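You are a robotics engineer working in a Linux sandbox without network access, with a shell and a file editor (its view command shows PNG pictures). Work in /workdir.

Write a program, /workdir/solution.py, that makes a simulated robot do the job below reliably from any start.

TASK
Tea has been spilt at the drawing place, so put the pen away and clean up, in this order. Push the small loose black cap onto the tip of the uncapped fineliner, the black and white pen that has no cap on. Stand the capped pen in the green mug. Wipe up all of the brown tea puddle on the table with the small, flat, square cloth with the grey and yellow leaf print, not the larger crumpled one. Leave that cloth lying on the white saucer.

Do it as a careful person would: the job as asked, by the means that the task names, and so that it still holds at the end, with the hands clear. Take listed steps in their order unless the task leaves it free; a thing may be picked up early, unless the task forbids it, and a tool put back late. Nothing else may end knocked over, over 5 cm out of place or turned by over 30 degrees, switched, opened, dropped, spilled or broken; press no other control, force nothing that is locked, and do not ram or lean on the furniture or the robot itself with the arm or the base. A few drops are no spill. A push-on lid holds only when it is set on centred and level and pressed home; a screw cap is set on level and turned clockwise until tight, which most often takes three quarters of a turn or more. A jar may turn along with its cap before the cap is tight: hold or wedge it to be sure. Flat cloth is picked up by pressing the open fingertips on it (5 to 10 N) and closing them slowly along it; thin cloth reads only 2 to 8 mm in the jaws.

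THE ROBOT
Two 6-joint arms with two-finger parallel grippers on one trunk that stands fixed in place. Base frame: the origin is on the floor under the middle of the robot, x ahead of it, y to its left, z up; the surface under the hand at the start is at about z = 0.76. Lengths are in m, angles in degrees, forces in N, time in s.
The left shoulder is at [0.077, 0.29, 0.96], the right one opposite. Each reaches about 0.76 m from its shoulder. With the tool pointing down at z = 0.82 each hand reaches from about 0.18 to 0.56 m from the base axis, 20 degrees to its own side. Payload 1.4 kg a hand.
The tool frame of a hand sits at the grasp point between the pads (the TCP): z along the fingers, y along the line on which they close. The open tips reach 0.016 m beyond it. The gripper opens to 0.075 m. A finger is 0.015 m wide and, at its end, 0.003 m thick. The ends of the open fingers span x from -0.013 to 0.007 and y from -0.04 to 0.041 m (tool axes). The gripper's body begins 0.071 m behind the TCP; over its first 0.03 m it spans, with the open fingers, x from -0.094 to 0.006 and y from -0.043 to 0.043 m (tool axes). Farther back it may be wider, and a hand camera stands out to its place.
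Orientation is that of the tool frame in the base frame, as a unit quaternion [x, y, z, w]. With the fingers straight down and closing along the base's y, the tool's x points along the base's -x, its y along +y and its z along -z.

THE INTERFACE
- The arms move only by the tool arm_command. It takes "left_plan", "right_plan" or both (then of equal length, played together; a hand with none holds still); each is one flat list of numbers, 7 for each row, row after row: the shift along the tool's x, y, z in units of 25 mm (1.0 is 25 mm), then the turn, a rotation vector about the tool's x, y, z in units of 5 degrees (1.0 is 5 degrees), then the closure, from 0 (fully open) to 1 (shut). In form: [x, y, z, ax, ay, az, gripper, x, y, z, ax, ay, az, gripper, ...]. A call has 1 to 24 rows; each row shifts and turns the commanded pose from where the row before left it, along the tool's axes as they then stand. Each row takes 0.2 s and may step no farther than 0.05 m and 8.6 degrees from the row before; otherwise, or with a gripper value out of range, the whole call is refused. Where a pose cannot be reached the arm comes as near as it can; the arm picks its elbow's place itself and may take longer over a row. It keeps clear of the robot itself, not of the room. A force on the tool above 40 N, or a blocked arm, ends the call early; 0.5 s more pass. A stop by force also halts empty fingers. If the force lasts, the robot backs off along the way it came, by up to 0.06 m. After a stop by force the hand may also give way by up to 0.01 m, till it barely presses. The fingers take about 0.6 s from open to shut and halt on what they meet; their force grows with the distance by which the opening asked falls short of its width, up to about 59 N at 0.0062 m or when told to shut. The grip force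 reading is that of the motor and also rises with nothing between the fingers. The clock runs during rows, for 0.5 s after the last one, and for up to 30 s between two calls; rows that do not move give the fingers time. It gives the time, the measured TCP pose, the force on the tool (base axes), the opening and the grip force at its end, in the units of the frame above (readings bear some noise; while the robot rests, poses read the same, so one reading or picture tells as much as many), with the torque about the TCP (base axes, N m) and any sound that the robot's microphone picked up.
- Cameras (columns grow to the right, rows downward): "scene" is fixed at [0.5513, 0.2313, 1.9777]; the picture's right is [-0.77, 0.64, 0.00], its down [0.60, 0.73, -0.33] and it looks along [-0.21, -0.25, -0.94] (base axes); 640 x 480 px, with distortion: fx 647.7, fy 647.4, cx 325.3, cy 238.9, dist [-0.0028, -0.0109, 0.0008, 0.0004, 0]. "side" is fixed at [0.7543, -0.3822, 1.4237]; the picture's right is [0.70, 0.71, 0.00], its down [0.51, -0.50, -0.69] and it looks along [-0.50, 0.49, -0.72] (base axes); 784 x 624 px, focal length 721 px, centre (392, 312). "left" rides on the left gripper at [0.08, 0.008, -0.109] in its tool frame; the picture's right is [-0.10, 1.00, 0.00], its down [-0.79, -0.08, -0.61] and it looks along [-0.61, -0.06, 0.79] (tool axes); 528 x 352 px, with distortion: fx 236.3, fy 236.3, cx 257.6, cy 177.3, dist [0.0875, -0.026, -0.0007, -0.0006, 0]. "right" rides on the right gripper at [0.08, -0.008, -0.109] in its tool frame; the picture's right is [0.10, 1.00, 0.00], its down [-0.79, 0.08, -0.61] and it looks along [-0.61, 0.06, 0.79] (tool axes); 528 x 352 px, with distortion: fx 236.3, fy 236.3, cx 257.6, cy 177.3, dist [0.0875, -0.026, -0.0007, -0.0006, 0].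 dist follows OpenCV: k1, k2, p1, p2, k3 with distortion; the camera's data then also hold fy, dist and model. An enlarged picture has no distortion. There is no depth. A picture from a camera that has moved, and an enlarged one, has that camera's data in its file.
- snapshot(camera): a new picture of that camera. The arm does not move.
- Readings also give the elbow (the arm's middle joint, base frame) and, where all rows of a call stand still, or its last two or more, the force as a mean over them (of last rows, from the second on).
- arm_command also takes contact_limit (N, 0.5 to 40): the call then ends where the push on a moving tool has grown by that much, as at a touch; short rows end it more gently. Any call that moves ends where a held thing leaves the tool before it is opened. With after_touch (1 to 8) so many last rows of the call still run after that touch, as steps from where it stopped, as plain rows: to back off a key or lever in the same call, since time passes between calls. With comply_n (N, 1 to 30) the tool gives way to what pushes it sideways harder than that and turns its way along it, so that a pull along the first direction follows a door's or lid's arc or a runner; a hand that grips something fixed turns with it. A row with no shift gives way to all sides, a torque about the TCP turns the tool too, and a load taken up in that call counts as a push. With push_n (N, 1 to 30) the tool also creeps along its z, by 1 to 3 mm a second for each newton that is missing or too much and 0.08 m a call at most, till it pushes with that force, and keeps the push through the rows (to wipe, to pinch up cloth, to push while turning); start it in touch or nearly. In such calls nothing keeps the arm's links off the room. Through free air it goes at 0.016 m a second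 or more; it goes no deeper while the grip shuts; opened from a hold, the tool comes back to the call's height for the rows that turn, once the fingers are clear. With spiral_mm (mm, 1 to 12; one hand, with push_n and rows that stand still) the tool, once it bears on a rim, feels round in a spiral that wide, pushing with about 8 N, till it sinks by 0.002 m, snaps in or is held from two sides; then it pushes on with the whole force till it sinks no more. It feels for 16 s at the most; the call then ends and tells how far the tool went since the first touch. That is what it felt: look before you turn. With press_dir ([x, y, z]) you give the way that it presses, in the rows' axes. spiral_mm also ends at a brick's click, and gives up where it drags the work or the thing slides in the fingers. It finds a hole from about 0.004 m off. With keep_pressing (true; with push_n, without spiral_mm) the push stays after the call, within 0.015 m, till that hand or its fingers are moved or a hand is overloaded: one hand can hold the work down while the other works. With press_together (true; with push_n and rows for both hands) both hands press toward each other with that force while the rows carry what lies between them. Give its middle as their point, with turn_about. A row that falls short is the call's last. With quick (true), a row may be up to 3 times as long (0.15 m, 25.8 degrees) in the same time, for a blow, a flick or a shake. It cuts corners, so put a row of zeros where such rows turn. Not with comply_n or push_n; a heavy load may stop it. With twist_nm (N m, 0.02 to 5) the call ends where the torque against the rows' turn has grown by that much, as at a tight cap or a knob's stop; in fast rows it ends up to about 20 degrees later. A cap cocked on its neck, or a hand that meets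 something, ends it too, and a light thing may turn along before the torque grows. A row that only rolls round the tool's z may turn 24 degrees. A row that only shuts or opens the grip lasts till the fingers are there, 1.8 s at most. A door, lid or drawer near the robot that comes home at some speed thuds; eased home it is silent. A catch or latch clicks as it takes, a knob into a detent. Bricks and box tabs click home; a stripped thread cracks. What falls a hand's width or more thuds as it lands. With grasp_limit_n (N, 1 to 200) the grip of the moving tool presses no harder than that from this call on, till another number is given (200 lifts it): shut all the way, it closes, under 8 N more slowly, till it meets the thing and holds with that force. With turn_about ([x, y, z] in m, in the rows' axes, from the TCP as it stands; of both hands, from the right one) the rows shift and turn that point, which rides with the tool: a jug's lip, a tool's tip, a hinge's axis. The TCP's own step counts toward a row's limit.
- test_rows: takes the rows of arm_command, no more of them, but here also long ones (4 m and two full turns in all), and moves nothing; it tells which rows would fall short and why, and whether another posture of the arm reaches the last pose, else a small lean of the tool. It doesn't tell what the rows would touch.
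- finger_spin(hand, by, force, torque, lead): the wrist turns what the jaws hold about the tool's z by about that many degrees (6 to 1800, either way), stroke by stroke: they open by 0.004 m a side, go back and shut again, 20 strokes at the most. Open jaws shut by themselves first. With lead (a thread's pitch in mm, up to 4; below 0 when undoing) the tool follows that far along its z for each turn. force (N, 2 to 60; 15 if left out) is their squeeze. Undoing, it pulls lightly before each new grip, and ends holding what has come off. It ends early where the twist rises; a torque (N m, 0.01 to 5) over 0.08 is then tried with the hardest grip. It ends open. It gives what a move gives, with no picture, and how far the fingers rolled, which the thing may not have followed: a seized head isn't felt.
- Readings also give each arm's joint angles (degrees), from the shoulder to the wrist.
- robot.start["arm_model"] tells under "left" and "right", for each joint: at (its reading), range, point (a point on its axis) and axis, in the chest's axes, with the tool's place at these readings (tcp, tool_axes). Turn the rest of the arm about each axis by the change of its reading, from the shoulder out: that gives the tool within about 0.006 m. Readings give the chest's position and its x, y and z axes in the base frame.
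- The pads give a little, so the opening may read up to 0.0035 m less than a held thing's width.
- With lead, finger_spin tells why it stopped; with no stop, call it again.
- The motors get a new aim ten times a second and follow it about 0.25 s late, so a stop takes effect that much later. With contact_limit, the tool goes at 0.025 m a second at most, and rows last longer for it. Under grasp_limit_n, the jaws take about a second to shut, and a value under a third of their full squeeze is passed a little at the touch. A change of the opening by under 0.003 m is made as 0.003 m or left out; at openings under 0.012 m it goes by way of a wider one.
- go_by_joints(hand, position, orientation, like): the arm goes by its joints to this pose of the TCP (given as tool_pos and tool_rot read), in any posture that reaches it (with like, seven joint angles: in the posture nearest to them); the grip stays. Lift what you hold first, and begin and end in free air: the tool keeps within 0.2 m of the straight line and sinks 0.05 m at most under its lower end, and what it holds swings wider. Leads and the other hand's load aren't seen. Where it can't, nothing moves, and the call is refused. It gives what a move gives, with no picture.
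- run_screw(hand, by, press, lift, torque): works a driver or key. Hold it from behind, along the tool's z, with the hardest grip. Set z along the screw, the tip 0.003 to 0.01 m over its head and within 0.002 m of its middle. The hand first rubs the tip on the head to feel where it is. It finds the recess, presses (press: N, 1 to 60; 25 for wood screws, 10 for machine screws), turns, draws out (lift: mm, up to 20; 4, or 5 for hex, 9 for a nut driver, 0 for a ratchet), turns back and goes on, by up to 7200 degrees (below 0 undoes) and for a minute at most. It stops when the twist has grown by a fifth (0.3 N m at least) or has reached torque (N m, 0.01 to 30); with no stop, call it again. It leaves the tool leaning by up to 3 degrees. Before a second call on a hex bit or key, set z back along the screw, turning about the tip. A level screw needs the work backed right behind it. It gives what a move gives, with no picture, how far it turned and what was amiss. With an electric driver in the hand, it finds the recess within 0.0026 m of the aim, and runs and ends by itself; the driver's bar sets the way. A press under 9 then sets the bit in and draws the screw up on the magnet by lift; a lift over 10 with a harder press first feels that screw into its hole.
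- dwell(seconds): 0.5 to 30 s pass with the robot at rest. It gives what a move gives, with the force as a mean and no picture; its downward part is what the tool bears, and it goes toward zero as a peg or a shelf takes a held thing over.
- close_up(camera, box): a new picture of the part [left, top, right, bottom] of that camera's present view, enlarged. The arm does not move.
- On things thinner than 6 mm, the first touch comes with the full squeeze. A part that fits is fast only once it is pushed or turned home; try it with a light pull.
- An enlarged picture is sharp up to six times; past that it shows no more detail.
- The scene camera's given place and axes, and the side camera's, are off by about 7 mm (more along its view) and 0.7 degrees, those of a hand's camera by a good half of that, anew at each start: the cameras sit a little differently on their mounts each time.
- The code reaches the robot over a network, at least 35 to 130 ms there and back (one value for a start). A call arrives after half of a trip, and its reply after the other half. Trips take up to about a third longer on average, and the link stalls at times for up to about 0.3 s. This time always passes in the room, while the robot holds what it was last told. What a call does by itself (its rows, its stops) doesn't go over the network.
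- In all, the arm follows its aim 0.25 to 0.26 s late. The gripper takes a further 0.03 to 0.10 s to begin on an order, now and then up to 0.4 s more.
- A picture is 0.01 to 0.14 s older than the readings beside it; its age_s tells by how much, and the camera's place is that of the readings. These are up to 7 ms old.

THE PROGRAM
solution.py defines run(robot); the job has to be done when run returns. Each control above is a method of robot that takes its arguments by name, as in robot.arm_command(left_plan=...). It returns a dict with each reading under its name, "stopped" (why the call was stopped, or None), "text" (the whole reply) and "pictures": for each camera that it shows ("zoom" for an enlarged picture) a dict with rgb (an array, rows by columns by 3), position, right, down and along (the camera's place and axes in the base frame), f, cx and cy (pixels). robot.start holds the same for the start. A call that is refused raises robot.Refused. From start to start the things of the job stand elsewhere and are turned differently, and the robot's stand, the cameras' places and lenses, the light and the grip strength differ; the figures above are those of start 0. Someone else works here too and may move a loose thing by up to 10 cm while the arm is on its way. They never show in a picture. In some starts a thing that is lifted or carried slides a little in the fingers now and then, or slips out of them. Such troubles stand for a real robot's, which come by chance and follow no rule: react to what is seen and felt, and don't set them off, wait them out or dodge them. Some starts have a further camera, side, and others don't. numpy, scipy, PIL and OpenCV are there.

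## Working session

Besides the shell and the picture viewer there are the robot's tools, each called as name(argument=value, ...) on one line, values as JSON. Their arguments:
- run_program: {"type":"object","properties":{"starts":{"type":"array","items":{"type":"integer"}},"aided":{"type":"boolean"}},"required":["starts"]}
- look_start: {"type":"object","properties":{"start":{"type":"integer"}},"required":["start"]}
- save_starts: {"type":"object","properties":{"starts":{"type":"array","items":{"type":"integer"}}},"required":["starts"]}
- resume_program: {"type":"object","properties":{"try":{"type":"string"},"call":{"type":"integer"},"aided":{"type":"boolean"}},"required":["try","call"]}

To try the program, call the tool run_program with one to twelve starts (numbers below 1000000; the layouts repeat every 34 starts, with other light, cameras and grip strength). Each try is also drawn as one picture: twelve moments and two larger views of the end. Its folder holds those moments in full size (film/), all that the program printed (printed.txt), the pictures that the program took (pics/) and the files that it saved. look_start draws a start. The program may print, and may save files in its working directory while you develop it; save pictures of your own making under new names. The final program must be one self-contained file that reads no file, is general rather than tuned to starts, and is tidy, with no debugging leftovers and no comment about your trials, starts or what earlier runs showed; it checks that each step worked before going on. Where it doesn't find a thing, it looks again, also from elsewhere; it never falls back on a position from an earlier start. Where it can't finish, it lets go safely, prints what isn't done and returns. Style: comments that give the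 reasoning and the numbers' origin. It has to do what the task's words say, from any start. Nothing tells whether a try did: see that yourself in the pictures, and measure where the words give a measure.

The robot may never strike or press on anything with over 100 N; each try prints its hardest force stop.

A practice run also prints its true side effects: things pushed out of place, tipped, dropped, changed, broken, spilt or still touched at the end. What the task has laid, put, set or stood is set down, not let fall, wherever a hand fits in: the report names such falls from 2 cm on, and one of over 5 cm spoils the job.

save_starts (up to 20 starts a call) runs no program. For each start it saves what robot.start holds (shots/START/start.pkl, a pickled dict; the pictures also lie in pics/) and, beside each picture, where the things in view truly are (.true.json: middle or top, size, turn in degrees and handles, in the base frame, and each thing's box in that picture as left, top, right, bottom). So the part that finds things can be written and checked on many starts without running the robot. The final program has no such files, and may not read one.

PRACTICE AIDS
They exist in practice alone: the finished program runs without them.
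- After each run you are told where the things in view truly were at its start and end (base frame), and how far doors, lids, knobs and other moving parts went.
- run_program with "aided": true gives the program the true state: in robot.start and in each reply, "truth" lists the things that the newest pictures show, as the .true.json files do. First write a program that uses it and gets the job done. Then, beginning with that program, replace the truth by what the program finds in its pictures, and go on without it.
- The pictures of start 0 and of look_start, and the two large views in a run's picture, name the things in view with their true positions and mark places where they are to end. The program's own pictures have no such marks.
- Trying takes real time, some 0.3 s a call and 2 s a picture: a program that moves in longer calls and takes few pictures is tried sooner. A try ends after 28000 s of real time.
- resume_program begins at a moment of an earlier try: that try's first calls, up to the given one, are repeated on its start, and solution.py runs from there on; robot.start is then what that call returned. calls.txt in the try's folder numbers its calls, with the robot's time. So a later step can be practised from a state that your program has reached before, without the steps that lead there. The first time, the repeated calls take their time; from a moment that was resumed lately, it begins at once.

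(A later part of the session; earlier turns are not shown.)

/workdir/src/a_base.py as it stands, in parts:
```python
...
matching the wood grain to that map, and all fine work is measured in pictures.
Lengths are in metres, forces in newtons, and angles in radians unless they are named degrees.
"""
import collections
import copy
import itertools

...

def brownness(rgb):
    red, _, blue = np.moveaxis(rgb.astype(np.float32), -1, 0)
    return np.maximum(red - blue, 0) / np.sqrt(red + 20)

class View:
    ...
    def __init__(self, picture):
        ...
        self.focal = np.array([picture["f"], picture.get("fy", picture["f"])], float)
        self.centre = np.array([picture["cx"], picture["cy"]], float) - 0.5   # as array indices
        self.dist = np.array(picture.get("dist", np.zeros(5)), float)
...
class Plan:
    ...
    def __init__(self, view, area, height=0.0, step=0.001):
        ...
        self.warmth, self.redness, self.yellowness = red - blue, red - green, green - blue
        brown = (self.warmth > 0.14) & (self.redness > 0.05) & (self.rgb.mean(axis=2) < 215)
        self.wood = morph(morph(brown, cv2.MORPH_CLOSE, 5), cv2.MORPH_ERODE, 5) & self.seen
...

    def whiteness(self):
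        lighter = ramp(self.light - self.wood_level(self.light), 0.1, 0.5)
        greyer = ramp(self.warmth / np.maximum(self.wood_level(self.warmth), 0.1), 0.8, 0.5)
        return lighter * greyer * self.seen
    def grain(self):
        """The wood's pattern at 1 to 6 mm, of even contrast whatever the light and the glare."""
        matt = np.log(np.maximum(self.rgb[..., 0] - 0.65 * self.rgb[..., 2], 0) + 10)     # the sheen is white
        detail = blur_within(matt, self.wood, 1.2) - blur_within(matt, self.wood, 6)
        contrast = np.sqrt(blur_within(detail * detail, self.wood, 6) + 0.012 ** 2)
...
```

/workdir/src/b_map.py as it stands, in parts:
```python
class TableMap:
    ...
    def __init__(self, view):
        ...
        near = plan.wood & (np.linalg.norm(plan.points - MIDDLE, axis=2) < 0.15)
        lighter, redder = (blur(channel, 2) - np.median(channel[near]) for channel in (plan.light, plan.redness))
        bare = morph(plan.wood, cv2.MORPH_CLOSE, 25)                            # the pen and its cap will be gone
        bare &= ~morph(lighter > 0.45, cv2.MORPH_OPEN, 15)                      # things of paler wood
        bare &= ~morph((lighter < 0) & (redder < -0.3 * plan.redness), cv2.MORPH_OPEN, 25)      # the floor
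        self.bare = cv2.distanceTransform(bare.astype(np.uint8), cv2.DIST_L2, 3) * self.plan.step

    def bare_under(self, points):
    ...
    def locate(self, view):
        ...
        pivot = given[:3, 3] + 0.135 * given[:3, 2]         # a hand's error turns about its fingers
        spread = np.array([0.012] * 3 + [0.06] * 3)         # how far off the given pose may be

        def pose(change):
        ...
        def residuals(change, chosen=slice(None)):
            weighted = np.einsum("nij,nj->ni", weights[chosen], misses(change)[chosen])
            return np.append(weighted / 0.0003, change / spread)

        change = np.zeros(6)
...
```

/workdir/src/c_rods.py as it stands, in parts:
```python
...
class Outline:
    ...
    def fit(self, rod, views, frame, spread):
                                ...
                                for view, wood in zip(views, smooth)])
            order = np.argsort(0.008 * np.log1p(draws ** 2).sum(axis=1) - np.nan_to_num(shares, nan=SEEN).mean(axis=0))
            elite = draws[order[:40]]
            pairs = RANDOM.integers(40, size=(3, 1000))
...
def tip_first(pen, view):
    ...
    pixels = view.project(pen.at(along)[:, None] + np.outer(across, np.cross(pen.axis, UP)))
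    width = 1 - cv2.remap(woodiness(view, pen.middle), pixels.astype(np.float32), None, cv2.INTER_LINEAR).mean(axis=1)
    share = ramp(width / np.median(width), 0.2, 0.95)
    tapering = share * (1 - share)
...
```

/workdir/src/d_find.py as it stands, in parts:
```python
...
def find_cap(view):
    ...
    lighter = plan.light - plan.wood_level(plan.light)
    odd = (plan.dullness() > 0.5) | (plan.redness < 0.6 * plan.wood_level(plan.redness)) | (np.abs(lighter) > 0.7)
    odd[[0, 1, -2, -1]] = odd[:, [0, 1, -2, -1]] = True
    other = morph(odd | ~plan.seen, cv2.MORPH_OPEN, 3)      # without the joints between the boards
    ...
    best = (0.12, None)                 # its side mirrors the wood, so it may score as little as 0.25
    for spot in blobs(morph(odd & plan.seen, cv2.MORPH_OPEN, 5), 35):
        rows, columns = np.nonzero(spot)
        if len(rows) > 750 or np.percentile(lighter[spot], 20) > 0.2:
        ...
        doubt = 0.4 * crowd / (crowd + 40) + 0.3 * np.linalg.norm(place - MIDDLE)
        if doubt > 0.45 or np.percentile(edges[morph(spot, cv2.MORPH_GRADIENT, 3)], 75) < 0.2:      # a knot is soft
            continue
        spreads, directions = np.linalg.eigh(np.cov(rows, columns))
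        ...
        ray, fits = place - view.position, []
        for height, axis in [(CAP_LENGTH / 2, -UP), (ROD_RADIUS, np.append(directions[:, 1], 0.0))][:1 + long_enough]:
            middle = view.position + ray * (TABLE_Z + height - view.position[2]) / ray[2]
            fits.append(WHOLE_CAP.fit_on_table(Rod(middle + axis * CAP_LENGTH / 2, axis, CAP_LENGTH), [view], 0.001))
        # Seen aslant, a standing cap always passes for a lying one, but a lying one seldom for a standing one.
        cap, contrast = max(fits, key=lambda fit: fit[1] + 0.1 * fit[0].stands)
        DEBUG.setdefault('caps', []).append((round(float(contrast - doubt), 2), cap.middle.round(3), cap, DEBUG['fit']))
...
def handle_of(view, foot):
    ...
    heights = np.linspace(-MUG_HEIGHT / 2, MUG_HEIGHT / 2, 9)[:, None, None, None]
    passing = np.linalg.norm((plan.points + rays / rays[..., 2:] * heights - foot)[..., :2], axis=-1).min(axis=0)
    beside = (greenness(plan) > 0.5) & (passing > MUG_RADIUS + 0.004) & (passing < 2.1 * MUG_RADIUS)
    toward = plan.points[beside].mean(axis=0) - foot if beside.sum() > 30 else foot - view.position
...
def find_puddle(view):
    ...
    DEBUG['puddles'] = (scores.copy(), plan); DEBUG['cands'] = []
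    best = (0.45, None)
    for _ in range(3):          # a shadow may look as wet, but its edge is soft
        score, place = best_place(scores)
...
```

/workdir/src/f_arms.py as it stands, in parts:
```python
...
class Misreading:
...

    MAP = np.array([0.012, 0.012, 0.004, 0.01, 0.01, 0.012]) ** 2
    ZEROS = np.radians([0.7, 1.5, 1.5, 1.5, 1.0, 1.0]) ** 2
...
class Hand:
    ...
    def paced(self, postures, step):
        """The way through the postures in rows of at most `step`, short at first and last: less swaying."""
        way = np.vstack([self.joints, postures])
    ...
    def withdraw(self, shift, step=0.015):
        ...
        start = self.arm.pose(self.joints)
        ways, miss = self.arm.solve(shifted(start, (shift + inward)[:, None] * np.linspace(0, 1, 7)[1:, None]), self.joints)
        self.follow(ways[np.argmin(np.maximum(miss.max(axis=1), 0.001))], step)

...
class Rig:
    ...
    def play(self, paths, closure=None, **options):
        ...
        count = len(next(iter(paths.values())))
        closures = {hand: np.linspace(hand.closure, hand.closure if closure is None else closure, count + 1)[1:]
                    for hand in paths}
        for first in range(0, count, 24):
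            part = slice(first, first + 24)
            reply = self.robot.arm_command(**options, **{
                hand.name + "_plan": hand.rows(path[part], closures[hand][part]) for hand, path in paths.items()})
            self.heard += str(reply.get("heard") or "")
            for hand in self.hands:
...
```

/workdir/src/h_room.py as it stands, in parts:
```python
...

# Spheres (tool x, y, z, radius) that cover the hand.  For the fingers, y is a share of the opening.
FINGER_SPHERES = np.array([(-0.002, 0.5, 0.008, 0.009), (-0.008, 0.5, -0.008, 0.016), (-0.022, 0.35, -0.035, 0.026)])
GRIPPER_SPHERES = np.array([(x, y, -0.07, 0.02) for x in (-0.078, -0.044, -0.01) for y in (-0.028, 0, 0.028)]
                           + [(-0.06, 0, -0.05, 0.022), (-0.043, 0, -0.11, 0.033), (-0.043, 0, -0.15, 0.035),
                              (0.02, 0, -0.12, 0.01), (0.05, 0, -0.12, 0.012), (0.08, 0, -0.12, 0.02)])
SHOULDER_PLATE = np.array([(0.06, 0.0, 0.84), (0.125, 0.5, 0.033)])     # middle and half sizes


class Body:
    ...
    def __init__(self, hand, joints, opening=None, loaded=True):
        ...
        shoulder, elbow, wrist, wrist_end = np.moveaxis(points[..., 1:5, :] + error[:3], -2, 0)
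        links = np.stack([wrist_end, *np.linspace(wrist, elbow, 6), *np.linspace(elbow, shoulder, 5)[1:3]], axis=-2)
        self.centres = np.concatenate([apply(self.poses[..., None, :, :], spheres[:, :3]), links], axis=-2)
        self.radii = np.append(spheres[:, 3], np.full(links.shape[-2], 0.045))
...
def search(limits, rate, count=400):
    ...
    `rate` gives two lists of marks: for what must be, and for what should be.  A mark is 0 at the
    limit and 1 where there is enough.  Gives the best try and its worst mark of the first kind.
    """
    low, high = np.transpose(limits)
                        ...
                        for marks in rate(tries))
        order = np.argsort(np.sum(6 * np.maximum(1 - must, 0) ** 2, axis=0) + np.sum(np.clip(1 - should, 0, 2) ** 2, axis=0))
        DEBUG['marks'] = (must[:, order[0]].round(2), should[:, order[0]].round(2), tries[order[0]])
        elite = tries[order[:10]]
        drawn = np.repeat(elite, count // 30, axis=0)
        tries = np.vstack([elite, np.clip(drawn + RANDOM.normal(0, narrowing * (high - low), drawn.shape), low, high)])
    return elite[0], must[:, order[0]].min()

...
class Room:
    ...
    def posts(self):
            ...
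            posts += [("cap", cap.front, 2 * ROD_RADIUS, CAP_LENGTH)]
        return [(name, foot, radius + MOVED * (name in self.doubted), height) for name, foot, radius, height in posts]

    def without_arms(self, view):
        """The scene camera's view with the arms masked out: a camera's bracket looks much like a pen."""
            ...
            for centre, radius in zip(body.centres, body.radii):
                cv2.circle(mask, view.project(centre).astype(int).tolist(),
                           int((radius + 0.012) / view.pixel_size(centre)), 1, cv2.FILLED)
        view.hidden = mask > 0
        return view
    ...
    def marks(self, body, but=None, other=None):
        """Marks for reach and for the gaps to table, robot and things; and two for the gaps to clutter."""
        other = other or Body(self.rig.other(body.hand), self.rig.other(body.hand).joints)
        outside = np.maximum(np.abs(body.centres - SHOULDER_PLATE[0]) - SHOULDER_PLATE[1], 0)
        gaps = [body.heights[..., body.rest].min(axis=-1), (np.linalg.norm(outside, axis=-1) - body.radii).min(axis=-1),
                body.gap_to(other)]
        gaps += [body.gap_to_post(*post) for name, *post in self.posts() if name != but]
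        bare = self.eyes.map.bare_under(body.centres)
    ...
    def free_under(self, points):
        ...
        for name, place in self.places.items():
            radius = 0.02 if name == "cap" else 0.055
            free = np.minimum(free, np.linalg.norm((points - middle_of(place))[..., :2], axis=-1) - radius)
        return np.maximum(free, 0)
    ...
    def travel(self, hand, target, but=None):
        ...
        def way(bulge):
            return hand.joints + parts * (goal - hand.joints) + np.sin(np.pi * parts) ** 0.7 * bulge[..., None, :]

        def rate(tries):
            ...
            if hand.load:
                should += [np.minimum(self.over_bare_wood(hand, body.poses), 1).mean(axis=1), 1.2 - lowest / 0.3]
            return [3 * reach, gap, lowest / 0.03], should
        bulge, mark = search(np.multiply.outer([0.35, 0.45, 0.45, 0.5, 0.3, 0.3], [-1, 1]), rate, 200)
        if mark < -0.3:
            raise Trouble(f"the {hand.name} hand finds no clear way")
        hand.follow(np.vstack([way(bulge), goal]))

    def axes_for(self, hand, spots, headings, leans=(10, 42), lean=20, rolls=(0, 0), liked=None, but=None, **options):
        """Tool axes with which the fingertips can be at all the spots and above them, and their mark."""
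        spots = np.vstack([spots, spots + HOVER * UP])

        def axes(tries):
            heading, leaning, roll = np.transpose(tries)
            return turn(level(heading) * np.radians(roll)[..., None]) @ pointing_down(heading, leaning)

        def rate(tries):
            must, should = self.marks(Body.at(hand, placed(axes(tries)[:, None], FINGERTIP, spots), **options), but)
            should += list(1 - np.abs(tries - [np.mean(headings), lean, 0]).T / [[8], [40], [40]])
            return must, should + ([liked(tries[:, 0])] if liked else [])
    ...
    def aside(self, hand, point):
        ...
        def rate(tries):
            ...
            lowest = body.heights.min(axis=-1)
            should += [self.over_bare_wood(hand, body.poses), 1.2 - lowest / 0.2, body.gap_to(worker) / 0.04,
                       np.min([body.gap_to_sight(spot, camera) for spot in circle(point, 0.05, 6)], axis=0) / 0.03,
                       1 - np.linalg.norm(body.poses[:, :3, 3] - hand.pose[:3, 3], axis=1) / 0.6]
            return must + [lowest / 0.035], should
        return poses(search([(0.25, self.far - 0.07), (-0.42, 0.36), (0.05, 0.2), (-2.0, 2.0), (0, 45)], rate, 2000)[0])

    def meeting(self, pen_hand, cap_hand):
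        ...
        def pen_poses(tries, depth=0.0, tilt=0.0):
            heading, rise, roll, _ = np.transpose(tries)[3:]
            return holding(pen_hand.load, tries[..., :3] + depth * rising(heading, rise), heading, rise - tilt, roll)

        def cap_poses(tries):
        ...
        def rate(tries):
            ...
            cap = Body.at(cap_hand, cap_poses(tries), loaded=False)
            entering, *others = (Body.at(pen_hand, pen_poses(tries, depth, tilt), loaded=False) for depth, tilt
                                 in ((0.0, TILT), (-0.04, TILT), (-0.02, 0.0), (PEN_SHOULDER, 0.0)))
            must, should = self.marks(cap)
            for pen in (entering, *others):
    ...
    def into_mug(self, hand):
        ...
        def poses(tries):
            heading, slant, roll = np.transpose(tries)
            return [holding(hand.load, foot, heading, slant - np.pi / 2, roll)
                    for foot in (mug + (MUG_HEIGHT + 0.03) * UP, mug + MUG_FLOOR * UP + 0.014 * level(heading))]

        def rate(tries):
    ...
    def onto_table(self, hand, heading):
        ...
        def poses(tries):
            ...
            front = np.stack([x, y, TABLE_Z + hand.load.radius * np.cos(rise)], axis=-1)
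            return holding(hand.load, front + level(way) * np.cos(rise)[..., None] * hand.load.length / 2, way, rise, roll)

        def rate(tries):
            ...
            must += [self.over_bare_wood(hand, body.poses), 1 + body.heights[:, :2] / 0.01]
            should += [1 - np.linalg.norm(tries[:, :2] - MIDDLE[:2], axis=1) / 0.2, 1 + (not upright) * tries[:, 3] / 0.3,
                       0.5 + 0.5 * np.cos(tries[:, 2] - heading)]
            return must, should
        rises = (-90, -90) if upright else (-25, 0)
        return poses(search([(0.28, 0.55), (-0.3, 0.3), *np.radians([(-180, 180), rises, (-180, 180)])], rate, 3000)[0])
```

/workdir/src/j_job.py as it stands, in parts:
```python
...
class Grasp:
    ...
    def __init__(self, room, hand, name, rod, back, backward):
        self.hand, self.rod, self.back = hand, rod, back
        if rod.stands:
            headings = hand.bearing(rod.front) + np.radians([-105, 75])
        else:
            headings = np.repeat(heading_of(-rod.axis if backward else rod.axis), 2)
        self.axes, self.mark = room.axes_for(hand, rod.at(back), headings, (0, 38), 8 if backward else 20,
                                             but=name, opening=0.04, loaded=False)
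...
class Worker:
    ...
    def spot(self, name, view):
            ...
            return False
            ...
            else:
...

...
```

```bash
cd /workdir && cat > dev/tidy1.py <<'EOF'
exec(open('/workdir/dev/ed.py').read())
A='src/a_base.py'
sub(A,'''Lengths are in metres, forces in newtons, and angles in radians unless they are named degrees.
"""''','''
Lengths are in metres, forces in newtons, and angles in radians unless they are named degrees.
Colours are compared as logarithms of ratios, mostly to the wood nearby, so that the light drops
out; each threshold lies between what the thing and what the wood measure in pictures.
"""''')
sub(A,'''        brown = (self.warmth > 0.14)''','''        # Even under a lamp's sheen the wood has 15 % more red than blue, and 5 % more red than green.
        brown = (self.warmth > 0.14)''')
sub(A,'''        self.centre = np.array([picture["cx"], picture["cy"]], float) - 0.5   # as array indices''',
      '''        self.centre = np.array([picture["cx"], picture["cy"]], float) - 0.5     # as array indices''')
sub(A,'''        matt = np.log(np.maximum(self.rgb[..., 0] - 0.65 * self.rgb[..., 2], 0) + 10)     # the sheen is white
''','''        # The sheen is white, so taking most of the blue off the red takes the sheen away.
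        matt = np.log(np.maximum(self.rgb[..., 0] - 0.65 * self.rgb[..., 2], 0) + 10)
''')
sub(A,'''    def whiteness(self):
''','''    def whiteness(self):
        """1 on what is both far lighter and far greyer than the wood."""
''')
sub(A,'''def brownness(rgb):
''','''def brownness(rgb):
    """Red less blue, scaled so that wood in a shadow keeps much of it and black plastic has none."""
''')

B='src/b_map.py'
sub(B,'''        lighter, redder = (blur(channel, 2) - np.median(channel[near]) for channel in (plan.light, plan.redness))
        bare = morph(plan.wood, cv2.MORPH_CLOSE, 25)                            # the pen and its cap will be gone
        bare &= ~morph(lighter > 0.45, cv2.MORPH_OPEN, 15)                      # things of paler wood
        bare &= ~morph((lighter < 0) & (redder < -0.3 * plan.redness), cv2.MORPH_OPEN, 25)      # the floor
''','''        lighter, redder = (blur(channel, 2) - np.median(channel[near])
                           for channel in (plan.light, plan.redness))
        bare = morph(plan.wood, cv2.MORPH_CLOSE, 25)            # the pen and its cap will be gone
        bare &= ~morph(lighter > 0.45, cv2.MORPH_OPEN, 15)      # things of paler wood
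        bare &= ~morph((lighter < 0) & (redder < -0.3 * plan.redness), cv2.MORPH_OPEN, 25)      # the floor
''')
sub(B,'''        spread = np.array([0.012] * 3 + [0.06] * 3)         # how far off the given pose may be
''','''        spread = np.array([0.012] * 3 + [0.06] * 3)         # the task says some millimetres, 2 to 6 degrees
''')
sub(B,'''            return np.append(weighted / 0.0003, change / spread)
''','''            return np.append(weighted / 0.0003, change / spread)        # a match is good to a third of a pixel
''')

C='src/c_rods.py'
sub(C,'''            order = np.argsort(0.008 * np.log1p(draws ** 2).sum(axis=1) - np.nan_to_num(shares, nan=SEEN).mean(axis=0))
''','''            penalty = 0.008 * np.log1p(draws ** 2).sum(axis=1)
            order = np.argsort(penalty - np.nan_to_num(shares, nan=SEEN).mean(axis=0))
''')
sub(C,'''    width = 1 - cv2.remap(woodiness(view, pen.middle), pixels.astype(np.float32), None, cv2.INTER_LINEAR).mean(axis=1)
''','''    wood = cv2.remap(woodiness(view, pen.middle), pixels.astype(np.float32), None, cv2.INTER_LINEAR)
    width = 1 - wood.mean(axis=1)
''')

D='src/d_find.py'
sub(D,'''    odd = (plan.dullness() > 0.5) | (plan.redness < 0.6 * plan.wood_level(plan.redness)) | (np.abs(lighter) > 0.7)
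''','''    greyer = plan.redness < 0.6 * plan.wood_level(plan.redness)
    odd = (plan.dullness() > 0.5) | greyer | (np.abs(lighter) > 0.7)
''')
sub(D,'''    for spot in blobs(morph(odd & plan.seen, cv2.MORPH_OPEN, 5), 35):
''','''    # A pixel is a square millimetre: the cap covers 80 from its end, and 380 from its side.
    for spot in blobs(morph(odd & plan.seen, cv2.MORPH_OPEN, 5), 35):
''')
sub(D,'''        if doubt > 0.45 or np.percentile(edges[morph(spot, cv2.MORPH_GRADIENT, 3)], 75) < 0.2:      # a knot is soft
''','''        soft = np.percentile(edges[morph(spot, cv2.MORPH_GRADIENT, 3)], 75) < 0.2       # as a knot is
        if doubt > 0.45 or soft:
''')
sub(D,'''        for height, axis in [(CAP_LENGTH / 2, -UP), (ROD_RADIUS, np.append(directions[:, 1], 0.0))][:1 + long_enough]:
            middle = view.position + ray * (TABLE_Z + height - view.position[2]) / ray[2]
            fits.append(WHOLE_CAP.fit_on_table(Rod(middle + axis * CAP_LENGTH / 2, axis, CAP_LENGTH), [view], 0.001))
        # Seen aslant, a standing cap always passes for a lying one, but a lying one seldom for a standing one.
''','''        standing, lying = (CAP_LENGTH / 2, -UP), (ROD_RADIUS, np.append(directions[:, 1], 0.0))
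        for height, axis in [standing, lying] if long_enough else [standing]:
            middle = view.position + ray * (TABLE_Z + height - view.position[2]) / ray[2]
            guess = Rod(middle + axis * CAP_LENGTH / 2, axis, CAP_LENGTH)
            fits.append(WHOLE_CAP.fit_on_table(guess, [view], 0.001))
        # Seen aslant, a standing cap always passes for a lying one, but seldom the other way round.
''')
sub(D,'''    passing = np.linalg.norm((plan.points + rays / rays[..., 2:] * heights - foot)[..., :2], axis=-1).min(axis=0)
''','''    along_rays = plan.points + rays / rays[..., 2:] * heights
    passing = np.linalg.norm((along_rays - foot)[..., :2], axis=-1).min(axis=0)
''')
sub(D,'''    best = (0.45, None)
''','''    best = (0.45, None)         # a puddle's wetness and its edge's fall are both near 1
''')

F='src/f_arms.py'
sub(F,'''        ways, miss = self.arm.solve(shifted(start, (shift + inward)[:, None] * np.linspace(0, 1, 7)[1:, None]), self.joints)
''','''        shifts = (shift + inward)[:, None] * np.linspace(0, 1, 7)[1:, None]
        ways, miss = self.arm.solve(shifted(start, shifts), self.joints)
''')
sub(F,'''        closures = {hand: np.linspace(hand.closure, hand.closure if closure is None else closure, count + 1)[1:]
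                    for hand in paths}
        for first in range(0, count, 24):
            part = slice(first, first + 24)
            reply = self.robot.arm_command(**options, **{
                hand.name + "_plan": hand.rows(path[part], closures[hand][part]) for hand, path in paths.items()})
''','''        last = {hand: hand.closure if closure is None else closure for hand in paths}
        closures = {hand: np.linspace(hand.closure, last[hand], count + 1)[1:] for hand in paths}
        for first in range(0, count, 24):       # the most rows that a call takes
            part = slice(first, first + 24)
            plans = {hand.name + "_plan": hand.rows(path[part], closures[hand][part])
                     for hand, path in paths.items()}
            reply = self.robot.arm_command(**options, **plans)
''')
sub(F,'''    MAP = np.array([0.012,''','''    # Variances: of the map from the scene camera's given error (7 mm, and 0.7 degrees at 1.2 m),
    # and of the joints such that they add up to the task's 2 to 6 degrees at the tool.
    MAP = np.array([0.012,''')
sub(F,'''        """The way through the postures in rows of at most `step`, short at first and last: less swaying."""''',
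      '''        """The way through the postures in rows of at most `step`; short ones at its ends sway less."""''')

H='src/h_room.py'
sub(H,'''# Spheres (tool x, y, z, radius) that cover the hand.  For the fingers, y is a share of the opening.
FINGER_SPHERES = np.array([(-0.002, 0.5, 0.008, 0.009), (-0.008, 0.5, -0.008, 0.016), (-0.022, 0.35, -0.035, 0.026)])
GRIPPER_SPHERES = np.array([(x, y, -0.07, 0.02) for x in (-0.078, -0.044, -0.01) for y in (-0.028, 0, 0.028)]
                           + [(-0.06, 0, -0.05, 0.022), (-0.043, 0, -0.11, 0.033), (-0.043, 0, -0.15, 0.035),
                              (0.02, 0, -0.12, 0.01), (0.05, 0, -0.12, 0.012), (0.08, 0, -0.12, 0.02)])
SHOULDER_PLATE = np.array([(0.06, 0.0, 0.84), (0.125, 0.5, 0.033)])     # middle and half sizes
''','''# Spheres (tool x, y, z, radius) that cover the hand, from the task's sizes and from pictures of it.
# For the fingers, y is a share of the opening.
FINGER_SPHERES = np.array([(-0.002, 0.5, 0.008, 0.009), (-0.008, 0.5, -0.008, 0.016),
                           (-0.022, 0.35, -0.035, 0.026)])
GRIPPER_SPHERES = np.array([(x, y, -0.07, 0.02) for x in (-0.078, -0.044, -0.01) for y in (-0.028, 0, 0.028)]
                           + [(-0.06, 0, -0.05, 0.022), (-0.043, 0, -0.11, 0.033), (-0.043, 0, -0.15, 0.035),
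                              (0.02, 0, -0.12, 0.01), (0.05, 0, -0.12, 0.012), (0.08, 0, -0.12, 0.02)])
SHOULDER_PLATE = np.array([(0.06, 0.0, 0.84), (0.125, 0.5, 0.033)])     # its middle and half sizes
''')
sub(H,'''        links = np.stack([wrist_end, *np.linspace(wrist, elbow, 6), *np.linspace(elbow, shoulder, 5)[1:3]], axis=-2)
''','''        forearm, upper_arm = np.linspace(wrist, elbow, 6), np.linspace(elbow, shoulder, 5)[1:3]
        links = np.stack([wrist_end, *forearm, *upper_arm], axis=-2)
''')
sub(H,'''    limit and 1 where there is enough.  Gives the best try and its worst mark of the first kind.
''','''    limit and 1 where there is enough, so a measure is divided by the amount that is enough.
    Gives the best try and its worst mark of the first kind.
''')
sub(H,'''        order = np.argsort(np.sum(6 * np.maximum(1 - must, 0) ** 2, axis=0) + np.sum(np.clip(1 - should, 0, 2) ** 2, axis=0))
''','''        order = np.argsort(np.sum(6 * np.maximum(1 - must, 0) ** 2, axis=0)
                           + np.sum(np.clip(1 - should, 0, 2) ** 2, axis=0))
''')
sub(H,'''        tries = np.vstack([elite, np.clip(drawn + RANDOM.normal(0, narrowing * (high - low), drawn.shape), low, high)])
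''','''        drawn = drawn + RANDOM.normal(0, narrowing * (high - low), drawn.shape)
        tries = np.vstack([elite, np.clip(drawn, low, high)])
''')
sub(H,'''        return [(name, foot, radius + MOVED * (name in self.doubted), height) for name, foot, radius, height in posts]
''','''        return [(name, foot, radius + MOVED * (name in self.doubted), height)
                for name, foot, radius, height in posts]
''')
sub(H,'''                cv2.circle(mask, view.project(centre).astype(int).tolist(),
                           int((radius + 0.012) / view.pixel_size(centre)), 1, cv2.FILLED)
''','''                pixels = int((radius + 0.012) / view.pixel_size(centre))
                cv2.circle(mask, view.project(centre).astype(int).tolist(), pixels, 1, cv2.FILLED)
''')
sub(H,'''        """Marks for reach and for the gaps to table, robot and things; and two for the gaps to clutter."""
''','''        """Marks for reach and for the gaps to table, robot and things; and two for the gaps to clutter.

        A gap of 25 mm is enough: a hand on its way is off by about a centimetre, and sways.
        """
''')
sub(H,'''        gaps = [body.heights[..., body.rest].min(axis=-1), (np.linalg.norm(outside, axis=-1) - body.radii).min(axis=-1),
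                body.gap_to(other)]
''','''        to_plate = (np.linalg.norm(outside, axis=-1) - body.radii).min(axis=-1)
        gaps = [body.heights[..., body.rest].min(axis=-1), to_plate, body.gap_to(other)]
''')
sub(H,'''            radius = 0.02 if name == "cap" else 0.055
''','''            radius = 0.02 if name == "cap" else 0.055       # all others are about 11 cm across
''')
sub(H,'''            return hand.joints + parts * (goal - hand.joints) + np.sin(np.pi * parts) ** 0.7 * bulge[..., None, :]
''','''            straight = hand.joints + parts * (goal - hand.joints)
            return straight + np.sin(np.pi * parts) ** 0.7 * bulge[..., None, :]
''')
sub(H,'''                should += [np.minimum(self.over_bare_wood(hand, body.poses), 1).mean(axis=1), 1.2 - lowest / 0.3]
''','''                should += [np.minimum(self.over_bare_wood(hand, body.poses), 1).mean(axis=1),
                           1.2 - lowest / 0.3]
''')
sub(H,'''        if mark < -0.3:
''','''        if mark < -0.3:                     # the spheres are larger than the body by about that much
''')
sub(H,'''    def axes_for(self, hand, spots, headings, leans=(10, 42), lean=20, rolls=(0, 0), liked=None, but=None, **options):
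        """Tool axes with which the fingertips can be at all the spots and above them, and their mark."""
''','''    def axes_for(self, hand, spots, headings, leans=(10, 42), lean=20, rolls=(0, 0), liked=None, but=None,
                 **options):
        """Tool axes with which the fingertips can be at all the spots and above them, and their mark.

        `headings`, `leans` and `rolls` are limits, the last two in degrees; `lean` is the best one.
        """
''')
sub(H,'''            must, should = self.marks(Body.at(hand, placed(axes(tries)[:, None], FINGERTIP, spots), **options), but)
''','''            body = Body.at(hand, placed(axes(tries)[:, None], FINGERTIP, spots), **options)
            must, should = self.marks(body, but)
''')
sub(H,'''            should += [self.over_bare_wood(hand, body.poses), 1.2 - lowest / 0.2, body.gap_to(worker) / 0.04,
                       np.min([body.gap_to_sight(spot, camera) for spot in circle(point, 0.05, 6)], axis=0) / 0.03,
                       1 - np.linalg.norm(body.poses[:, :3, 3] - hand.pose[:3, 3], axis=1) / 0.6]
            return must + [lowest / 0.035], should
        return poses(search([(0.25, self.far - 0.07), (-0.42, 0.36), (0.05, 0.2), (-2.0, 2.0), (0, 45)], rate, 2000)[0])
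''','''            to_sight = np.min([body.gap_to_sight(spot, camera) for spot in circle(point, 0.05, 6)], axis=0)
            should += [self.over_bare_wood(hand, body.poses), 1.2 - lowest / 0.2, body.gap_to(worker) / 0.04,
                       to_sight / 0.03, 1 - np.linalg.norm(body.poses[:, :3, 3] - hand.pose[:3, 3], axis=1) / 0.6]
            return must + [lowest / 0.035], should
        limits = [(0.25, self.far - 0.07), (-0.42, 0.36), (0.05, 0.2), (-2.0, 2.0), (0, 45)]
        return poses(search(limits, rate, 2000)[0])
''')
sub(H,'''                       to_sight / 0.03, 1 - np.linalg.norm(body.poses[:, :3, 3] - hand.pose[:3, 3], axis=1) / 0.6]
''','''                       to_sight / 0.03, 1 - distance / 0.6]
''')
sub(H,'''            to_sight = np.min(''','''            distance = np.linalg.norm(body.poses[:, :3, 3] - hand.pose[:3, 3], axis=1)
            to_sight = np.min(''')
sub(H,'''            return holding(pen_hand.load, tries[..., :3] + depth * rising(heading, rise), heading, rise - tilt, roll)
''','''            tip = tries[..., :3] + depth * rising(heading, rise)
            return holding(pen_hand.load, tip, heading, rise - tilt, roll)
''')
sub(H,'''            entering, *others = (Body.at(pen_hand, pen_poses(tries, depth, tilt), loaded=False) for depth, tilt
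                                 in ((0.0, TILT), (-0.04, TILT), (-0.02, 0.0), (PEN_SHOULDER, 0.0)))
''','''            stages = ((0.0, TILT), (-0.04, TILT), (-0.02, 0.0), (PEN_SHOULDER, 0.0))
            entering, *others = (Body.at(pen_hand, pen_poses(tries, *stage), loaded=False) for stage in stages)
''')
sub(H,'''            return [holding(hand.load, foot, heading, slant - np.pi / 2, roll)
                    for foot in (mug + (MUG_HEIGHT + 0.03) * UP, mug + MUG_FLOOR * UP + 0.014 * level(heading))]
''','''            feet = mug + (MUG_HEIGHT + 0.03) * UP, mug + MUG_FLOOR * UP + 0.014 * level(heading)
            return [holding(hand.load, foot, heading, slant - np.pi / 2, roll) for foot in feet]
''')
sub(H,'''            return holding(hand.load, front + level(way) * np.cos(rise)[..., None] * hand.load.length / 2, way, rise, roll)
''','''            front = front + level(way) * np.cos(rise)[..., None] * hand.load.length / 2
            return holding(hand.load, front, way, rise, roll)
''')
sub(H,'''            should += [1 - np.linalg.norm(tries[:, :2] - MIDDLE[:2], axis=1) / 0.2, 1 + (not upright) * tries[:, 3] / 0.3,
                       0.5 + 0.5 * np.cos(tries[:, 2] - heading)]
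''','''            should += [1 - np.linalg.norm(tries[:, :2] - MIDDLE[:2], axis=1) / 0.2,
                       1 + (not upright) * tries[:, 3] / 0.3, 0.5 + 0.5 * np.cos(tries[:, 2] - heading)]
''')
sub(H,'''        return poses(search([(0.28, 0.55), (-0.3, 0.3), *np.radians([(-180, 180), rises, (-180, 180)])], rate, 3000)[0])
''','''        limits = [(0.28, 0.55), (-0.3, 0.3), *np.radians([(-180, 180), rises, (-180, 180)])]
        return poses(search(limits, rate, 3000)[0])
''')

J='src/j_job.py'
sub(J,'''        if name in self.room.doubted and np.linalg.norm(middle_of(place) - middle_of(self.places[name])) < 0.005:
            self.misjudged.add(name)
''','''        if name in self.room.doubted:
            if np.linalg.norm(middle_of(place) - middle_of(self.places[name])) < 0.005:
                self.misjudged.add(name)
''')
sub(J,'''        if hand.closure > 0.7:          # should something be left in the fingers, do not carry it off the table
''','''        if hand.closure > 0.7:          # whatever may be left in the fingers must stay on the table
''')
sub(J,'''                points = np.vstack([circle(middle + height * UP, MUG_RADIUS - 0.009) for height in (0.01, MUG_HEIGHT)])
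''','''                points = np.vstack([circle(middle + height * UP, MUG_RADIUS - 0.009)
                                    for height in (0.01, MUG_HEIGHT)])
''')
sub(J,'''            if name == "mug":
                points''','''            if name == "mug":           # the points lie a centimetre within the thing's outline
                points''')
sub(J,'''            spot = spots[np.argmax(self.room.free_under(spots) - 0.2 * np.linalg.norm(spots - MIDDLE, axis=1))]
''','''            off_middle = np.linalg.norm(spots - MIDDLE, axis=1)
            spot = spots[np.argmax(self.room.free_under(spots) - 0.2 * off_middle)]
''')
sub(J,'''        if not 0.006 < hand.opening < 0.0135:
''','''        if not 0.006 < hand.opening < 0.0135:       # 10 mm, less the pads' give or plus the clip
''')
sub(J,'''            ways = [(rod, STANDING_GRIP, False)] if rod.stands else list(itertools.product(ends, backs, (False, True)))
''','''            if rod.stands:
                ways = [(rod, STANDING_GRIP, False)]
            else:
                ways = list(itertools.product(ends, backs, (False, True)))
''')
sub(J,'''            grasp = max(self.grasps(name, rod), key=lambda grasp: (serves(grasp.outcome()), not grasp.hand.holds, grasp.mark))
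''','''            grasp = max(self.grasps(name, rod),
                        key=lambda grasp: (serves(grasp.outcome()), not grasp.hand.holds, grasp.mark))
''')
sub(J,'''            return hand.name == "left" and hand.load.axis[0] < 0 and 0.065 < hand.load.front @ hand.load.axis < 0.095
''','''            pen = hand.load
            return hand.name == "left" and pen.axis[0] < 0 and 0.065 < pen.front @ pen.axis < 0.095
''')
sub(J,'''            return hand.name == "right" and hand.load.axis[0] > -0.5 and hand.load.front @ hand.load.axis > 0.02
''','''            cap = hand.load
            return hand.name == "right" and cap.axis[0] > -0.5 and cap.front @ cap.axis > 0.02
''')
sub(J,'''        return self.room.axes_for(hand, spot, hand.bearing(spot) + np.array([-1.2, 1.2]), but="saucer", opening=FULL_OPENING,
                                  liked=lambda heading: 0.85 + 0.15 * np.cos(4 * (heading - edge)))
''','''        headings = hand.bearing(spot) + np.array([-1.2, 1.2])
        return self.room.axes_for(hand, spot, headings, but="saucer", opening=FULL_OPENING,
                                  liked=lambda heading: 0.85 + 0.15 * np.cos(4 * (heading - edge)))
''')
sub(J,'''        return self.room.axes_for(hand, middle + 0.8 * (rim - middle) + 0.005 * UP, hand.bearing(middle) + np.array([-1.5, 1.5]),
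                                  rolls=(-20, 20), opening=0.007, loaded=False)
''','''        spots = middle + 0.8 * (rim - middle) + 0.005 * UP      # the bundle reaches past the fingertips
        headings = hand.bearing(middle) + np.array([-1.5, 1.5])
        return self.room.axes_for(hand, spots, headings, rolls=(-20, 20), opening=0.007, loaded=False)
''')
sub(J,'''        return self.room.axes_for(hand, spot, hand.bearing(spot) + np.array([-1.5, 1.5]), but="saucer", opening=0.05)
''','''        headings = hand.bearing(spot) + np.array([-1.5, 1.5])
        return self.room.axes_for(hand, spot, headings, but="saucer", opening=0.05)
''')
sub(J,'''            marks = {hand: [plan(hand)[1] for plan in (self.plan_pinch, *plans)] for hand in self.rig.hands}
''','''            marks = {hand: [plan(hand)[1] for plan in (self.plan_pinch, *plans)] for hand in self.rig.hands}
''')
sub(J,'''            hand = max(marks, key=lambda hand: (*(mark > Room.ENOUGH for mark in marks[hand]), min(marks[hand])))
''','''            hand = max(marks, key=lambda hand: (*np.greater(marks[hand], Room.ENOUGH), min(marks[hand])))
''')
sub(J,'''        lines = np.linspace((points @ ahead).max(), (points @ ahead).min(), 2 + int(np.ptp(points @ ahead) / 0.012))
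        corners = []
        for k, line in enumerate(lines):
            near = points[np.abs(points @ ahead - line) < 0.012] @ across
            if len(near):
                corners += [on_table(line * ahead + end * across, 0.005) for end in (near.min() - 0.005, near.max() + 0.005)[::(-1) ** k]]
        spots = np.vstack([np.linspace(a, b, 2 + int(np.linalg.norm(b - a) / 0.01))[1:] for a, b in zip(corners, corners[1:])])
''','''        depths, corners = points @ ahead, []
        for k, line in enumerate(np.linspace(depths.max(), depths.min(), 2 + int(np.ptp(depths) / 0.012))):
            near = points[np.abs(depths - line) < 0.012] @ across
            if len(near):
                ends = (near.min() - 0.005, near.max() + 0.005)[::(-1) ** k]        # to and fro
                corners += [on_table(line * ahead + end * across, 0.005) for end in ends]
        spots = np.vstack([np.linspace(a, b, 2 + int(np.linalg.norm(b - a) / 0.01))[1:]
                           for a, b in zip(corners, corners[1:])])
''')
sub(J,'''            bodies = (Body.at(hand, placed(axes, FINGERTIP, spots + height * UP), loaded=False) for height in (0, HOVER))
''','''            bodies = (Body.at(hand, placed(axes, FINGERTIP, spots + height * UP), loaded=False)
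                      for height in (0, HOVER))
''')
sub(J,'''        forces = -4 * UP + 3 * going / np.maximum(np.linalg.norm(going, axis=1, keepdims=True), 0.004)
        forces *= np.minimum(np.minimum(np.arange(len(spots)) + 1, np.arange(len(spots))[::-1]) / 2, 1)[:, None]
''','''        # 4 N down, and 3 N along the way against the cloth's friction; eased in and out over two rows.
        forces = -4 * UP + 3 * going / np.maximum(np.linalg.norm(going, axis=1, keepdims=True), 0.004)
        count = np.arange(len(spots))
        forces *= np.minimum(np.minimum(count + 1, count[::-1]) / 2, 1)[:, None]
''')
sub(J,'''        for force in (15, 22):
''','''        for force in (15, 22):          # the task says 6 to 30 N for a push fit
''')
sub(J,'''        """Aim, touch, and push the tip into its seat.  False if pictures do not show it there."""
''','''        """Aim, touch, and push the tip into its seat.  False if pictures do not show it there.

        The limits follow from the mouth's size: a millimetre farther out, the tip meets the rim.
        """
''')
sub(J,'''        """Bring the seated pen in line and slide it in.  False if it goes astray."""
''','''        """Bring the seated pen in line and slide it in.  False if it strays by over the cap's radius."""
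''')
EOF
python3 dev/tidy1.py && grep -n '.\{111,\}' src/*.py | grep -v DEBUG
```

```text
src/b_map.py:56:            return np.append(weighted / 0.0003, change / spread)        # a match is good to a third of a pixel
src/h_room.py:126:            posts += [("mug", mug.foot + reach * mug.handle, 0.012, MUG_HEIGHT - 0.01) for reach in (0.05, 0.065)]
src/h_room.py:269:            entering, *others = (Body.at(pen_hand, pen_poses(tries, *stage), loaded=False) for stage in stages)
src/j_job.py:519:            for hand in self.rig.hands:     # a hand that cannot use the cloth passes it on by way of the table
```

```bash
cd /workdir && cat > dev/tidy2.py <<'EOF'
exec(open('/workdir/dev/ed.py').read())
sub('src/b_map.py','''change / spread)        # a match is good to a third of a pixel''','''change / spread)        # a match is good to 0.3 mm''')
sub('src/h_room.py','''            posts += [("mug", mug.foot + reach * mug.handle, 0.012, MUG_HEIGHT - 0.01) for reach in (0.05, 0.065)]
''','''            posts += [("mug", mug.foot + reach * mug.handle, 0.012, MUG_HEIGHT - 0.01)
                      for reach in (0.05, 0.065)]
''')
sub('src/h_room.py','''(Body.at(pen_hand, pen_poses(tries, *stage), loaded=False) for stage in stages)
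''','''(Body.at(pen_hand, pen_poses(tries, *stage), loaded=False)
                                 for stage in stages)
''')
sub('src/h_room.py','''# the spheres are larger than the body by about that much''','''# the spheres are roomy: a slight overlap is no touch yet''')
sub('src/j_job.py','''# a hand that cannot use the cloth passes it on by way of the table''','''# a hand that cannot use the cloth passes it on over the table''')
EOF
python3 dev/tidy2.py; grep -n '.\{111,\}' src/*.py | grep -v DEBUG; cat dev/sim.py; cat dev/off.py | head -30
```

```text
# offline: a fake robot that follows commands exactly; planning over layouts with the true places
exec(open('/workdir/dev/off.py').read())
from tools_tab import truth
os.chdir('/workdir')
class Fake:
    def __init__(s,k):
        s.start=pickle.load(open(f'shots/{k}/start.pkl','rb')); s.n=0; s.rows=0
def setup(k):
    f=Fake(k); job=Job(f); rig=job.rig
    def play(paths,closure=None,**o):
        paths=rig.fine_enough(paths)
        for h,p in paths.items():
            h.command=p[-1]; h.joints=p[-1].copy(); f.rows+=len(p)
            if closure is not None: h.closure=closure; h.opening=max(0.075*(1-closure),0.008)
    rig.play=play
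    T=truth(k); v=survey_of('008_start0'); base=np.array([0.416,0.084]); sh=np.array(T['0.5 mm fineliner pen']['centre'][:2])-base
    m=TableMap.__new__(TableMap); m.plan=MAP.plan.__class__.__new__(Plan); m.plan.origin=MAP.plan.origin+sh; m.plan.step=0.001
    bare=BARE.copy(); g=np.dstack(np.meshgrid(np.arange(bare.shape[0]),np.arange(bare.shape[1]),indexing='ij'))*0.001+m.plan.origin
    mug=T.get('mug') or {'centre':[0.55,-0.2,0],'yaw':0}; sau=T['saucer']
    for c,r in((mug['centre'],0.05),(sau['centre'],0.062)): bare&=np.linalg.norm(g-c[:2],axis=2)>r
    m.bare=cv2.distanceTransform(bare.astype(np.uint8),cv2.DIST_L2,3)*0.001; job.eyes.map=m
    P=job.places; a=level(np.radians(-9)); P['pen']=Rod(on_table(base+sh,0.005)+0.06*a,a,PEN_LENGTH)
    P['cap']=Rod(on_table(np.array([0.339,0])+sh),-UP,CAP_LENGTH); P['mug']=Mug(on_table(mug['centre']),level(np.radians(mug['yaw']))); P['saucer']=on_table(sau['centre'])
    x,y=np.mgrid[-48:49:2,-48:49:2]*0.001; sq=np.stack([x.ravel(),y.ravel(),0*x.ravel()],1)
    P['cloth']=on_table(np.array([0.442,0.163])+sh)+sq@turn(UP*np.radians(-6)).T; P['puddle']=on_table(np.array([0.47,-0.05])+sh)+sq[np.linalg.norm(sq,axis=1)<0.042]
    for h in rig.hands: h.go(job.parking(h),0.04)
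    job.room.far=0.05+max(middle_of(p)[0] for p in P.values())
    return job,f
MAP=TableMap(survey_of('008_start0')); BARE=MAP.bare>0
BARE[100:420,230:480]=True
def desc(A): return 'hd %4.0f lean %2.0f'%(np.degrees(heading_of(np.cross(A[:,1],UP))),np.degrees(np.arccos(-A[2,2])))
import sys,pickle,os,glob,json,time
sys.path.insert(0,'/workdir/dev'); sys.path.insert(0,'/workdir')
import build, numpy as np, cv2
from mont import mont
import types
src=build.source(['rec.py']); open('/tmp/sol_mod.py','w').write(src)
exec(compile(src,'/tmp/sol_mod.py','exec'),globals())
DEBUG['located']=lambda *a:None
def load(run): return pickle.load(open(f'/workdir/runs/{run}/log.pkl','rb'))
def views(log): return [(e['n'],e['kw'].get('camera'),e['name'],View(list(Rec.unpack(e['r'])['pictures'].values())[0])) for e in log[1:] if e['r'].get('pictures')]
def bgr(v): return np.ascontiguousarray(np.clip(v.rgb if hasattr(v,'rgb') else v,0,255).astype(np.uint8)[:,:,::-1])
def joint_log(log,name):
    """commanded and read joints per arm_command"""
    rec=Rec(None,log,0); h=Hand(types.SimpleNamespace(robot=rec),name); C=h.arm.pose(h.joints); out=[]
    for e in log[1:]:
        if e['name']=='arm_command':
            for r in np.reshape(e['kw'].get(name+'_plan',[]),(-1,7)): C=C@pose_of(turn(np.radians(r[3:6]*5)),r[:3]*0.025)
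            h.read(e['r']); out.append((e['n'],len(e['kw'].get(name+'_plan',[]))//7,h.arm.solve(C,h.joints)[0],h.joints.copy(),e))
    return out,h
def mm(x): return (np.asarray(x)*1000).round(1)
def survey_of(run):
    """first survey of a run, by replay"""
    f=f'/tmp/survey_{run}.pkl'
    if os.path.exists(f):
        d=pickle.load(open(f,'rb')); v=View.__new__(View); v.__dict__.update(d); return v
    log=load(run); V=views(log); first=[x for x in V if x[1]=='scene' and x[2]=='snapshot'][0][0]
    rec=Rec(None,log,10**6); rec.n=first-1
    e=Eyes.__new__(Eyes); e.rig=types.SimpleNamespace(hands=[]); e.robot=rec; e.first={'scene':View(rec.start['pictures']['scene'])}
    v=e.survey(); pickle.dump(v.__dict__,open(f,'wb')); return v
def overlay(v,items,centre,reach,size=300):
```

```bash
cd /workdir && cat > dev/same.py <<'EOF'
import sys,hashlib
ks=sys.argv[1:]; sys.argv=sys.argv[:1]
exec(open('/workdir/dev/dry.py').read().split("if __name__=='__main__':\n    for k")[0])
for k in ks:
    job=dry(int(k)); acc=[]; old=job.rig.play
    def play(paths,*a,**o):
        for h,p in paths.items(): acc.append(np.round(p,6).tobytes())
        return old(paths,*a,**o)
    job.rig.play=play
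    out=whole(job); print(k,out,len(acc),hashlib.md5(b''.join(acc)).hexdigest())
EOF
python3 dev/same.py 3 11 20; mv src src_new; cp -r bak/src_026 src; python3 dev/same.py 3 11 20; rm -r src; mv src_new src; ls src
```

```text
3 ['True 6', 'True 2', 'True 9', 'True 1', 'True 0'] 89 72e04624ca8d2b941f5f45beee334a08
11 ['True 4', 'True 2', 'True 7', 'True 1', 'True 0'] 89 8ede5df7b266f69c606a711480d9dc45
20 ['True 5', 'True 2', 'True 8', 'True 1', 'True 0'] 95 fe0ed4da627da776489a7fca3bb7b933
3 ['True 5', 'True 2', 'True 8', 'True 1', 'True 0'] 89 72e04624ca8d2b941f5f45beee334a08
11 ['True 4', 'True 2', 'True 6', 'True 1', 'True 0'] 89 8ede5df7b266f69c606a711480d9dc45
20 ['True 5', 'True 2', 'True 9', 'True 1', 'True 0'] 95 fe0ed4da627da776489a7fca3bb7b933
a_base.py
b_map.py
c_rods.py
d_find.py
f_arms.py
g_eyes.py
h_room.py
j_job.py
```

```bash
cd /workdir && python3 dev/build.py final && python3 - <<'EOF'
import ast,re,collections
s=open('solution.py').read(); t=ast.parse(s)
names=collections.Counter(re.findall(r'[A-Za-z_][A-Za-z_0-9]*',s))
defs=set()
for n in ast.walk(t):
    if isinstance(n,(ast.FunctionDef,ast.ClassDef)): defs.add(n.name)
    elif isinstance(n,ast.Name) and isinstance(n.ctx,ast.Store): defs.add(n.id)
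    elif isinstance(n,ast.Attribute) and isinstance(n.ctx,ast.Store): defs.add(n.attr)
    elif isinstance(n,ast.alias): defs.add(n.name)
    elif isinstance(n,ast.arg): defs.add(n.arg)
print([d for d in defs if names[d]<2])
# locals assigned but never read
for f in ast.walk(t):
    if isinstance(f,ast.FunctionDef):
        st={n.id for n in ast.walk(f) if isinstance(n,ast.Name) and isinstance(n.ctx,ast.Store)}|{a.arg for a in f.args.args}
        ld={n.id for n in ast.walk(f) if isinstance(n,ast.Name) and isinstance(n.ctx,ast.Load)}
        u=st-ld-{'_','self'}
        if u: print(f.name,u)
print(len(s.splitlines()), [w for w in ('open(','pickle','truth','DEBUG','start 0','trial','run 0') if w in s])
EOF
grep -n "open(" solution.py; head -20 dev/t36.py; ls runs | tail -15
```

```text
['numpy']
2168 []
# all finders on the first and last surveys
exec(open('/workdir/dev/off.py').read())
for run in sorted(r for r in os.listdir('runs') if r[:3] in sys.argv[1:]):
    S=surveys(run); v=S[0][1]; DEBUG['cloths']=[]; DEBUG['caps']=[]
    P={n:FINDERS[n](v) for n in('pen','cap','mug','saucer','cloth','puddle')}; o=P['pen'].middle
    sc=sorted([c[1] for c in DEBUG['cloths']])[::-1][:2]; caps=sorted([c[0] for c in DEBUG['caps']])[::-1][:2]; pud=sorted([round(float(a*b),2) for _,a,b in DEBUG['cands']])[::-1][:2]
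    DEBUG['cloths']=[]; c=find_cloth(S[-1][1])
    print(run[-3:],'cap',mm(P['cap'].middle-o)[:2].round(),caps,'mug %.2f sau %.2f'%(DEBUG['mug'],DEBUG['saucer']),'cloth',mm(middle_of(P['cloth'])-o)[:2].round(),sc,'pud',mm(middle_of(P['puddle'])-o)[:2].round(),pud,'end',None if c is None else mm(middle_of(c)-P['saucer'])[:2].round(),sorted([c[1] for c in DEBUG['cloths']])[::-1][:2])
025_start370
025_start371
025_start372
026_start208
026_start209
026_start210
026_start211
026_start212
026_start213
026_start214
026_start215
026_start216
026_start217
026_start218
026_start219
```

```bash
cd /workdir && timeout 500 python3 dev/t36.py 026 2>&1 | tail -14; python3 dev/build.py final; python3 -c "
import random; random.seed(7); 
c=[]; used=set()
while len(c)<24:
    k=random.randrange(1000,1000000)
    if k%34 not in used: used.add(k%34); c.append(k)
print(c,[k%34 for k in c])"
```

```text
208 cap [-76. -83.] [0.5, -0.04] mug 0.94 sau 0.99 cloth [26. 78.] [3043, 143] pud [  62. -137.] [0.87, 0.13] end [ 2. -2.] [1490, 132]
209 cap [-76. -85.] [0.45, -0.05] mug 0.76 sau 1.00 cloth [24. 79.] [2424, 139] pud [  64. -133.] [0.86, 0.13] end [4. 2.] [1560, 144]
210 cap [-77. -84.] [0.36, -0.33] mug 0.74 sau 0.99 cloth [26. 79.] [3188] pud [  62. -138.] [0.79, 0.24] end [4. 2.] [1988, 0]
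211 cap [-76. -84.] [0.38, -0.07] mug 0.90 sau 0.99 cloth [26. 81.] [2484] pud [  63. -134.] [0.89, 0.3] end [-2.  0.] [1828, 17]
212 cap [-76. -84.] [0.56, -0.42] mug 0.54 sau 0.98 cloth [25. 79.] [2487] pud [  62. -136.] [0.89, 0.1] end [1. 2.] [1679]
213 cap [-77. -85.] [0.76, -0.01] mug 0.65 sau 0.99 cloth [25. 81.] [2085, 0] pud [  63. -134.] [0.98, 0.06] end [-1.  1.] [1835, 0]
214 cap [-76. -85.] [0.52, -0.08] mug 0.61 sau 0.99 cloth [25. 80.] [3210] pud [  64. -134.] [1.01, 0.17] end [-4.  2.] [2060, 96]
215 cap [-76. -86.] [0.53, -0.02] mug 0.79 sau 0.95 cloth [26. 80.] [2933] pud [  65. -139.] [0.85, 0.12] end [ 2. -8.] [2035]
216 cap [-77. -84.] [0.63, -0.15] mug 0.67 sau 1.00 cloth [26. 78.] [3225, 278] pud [  62. -135.] [0.99, 0.17] end [-1. -1.] [2170, 277]
217 cap [-75. -84.] [0.34, -0.07] mug 0.84 sau 0.97 cloth [24. 78.] [2950] pud [  63. -132.] [0.97, 0.11] end [ 2. -6.] [1681, 0]
218 cap [-76. -85.] [0.54, -0.05] mug 0.68 sau 0.99 cloth [26. 79.] [2880, 106] pud [  66. -138.] [0.88, 0.04] end [ 1. -0.] [2606, 796]
219 cap [-77. -82.] [0.42, -0.11] mug 0.61 sau 0.98 cloth [26. 78.] [3172, 97] pud [  61. -137.] [0.71, 0.02] end [ 3. -1.] [1588, 97]
[340563, 994908, 159176, 415002, 683554, 76954, 862168, 562913, 99702, 612097, 61816, 954893, 226127, 91122, 455710, 439485, 74248, 62981, 868017, 130815, 994473, 658911, 612316, 994744] [19, 0, 22, 32, 18, 12, 30, 9, 14, 29, 4, 3, 27, 2, 8, 1, 26, 13, 31, 17, 7, 25, 10, 6]
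```

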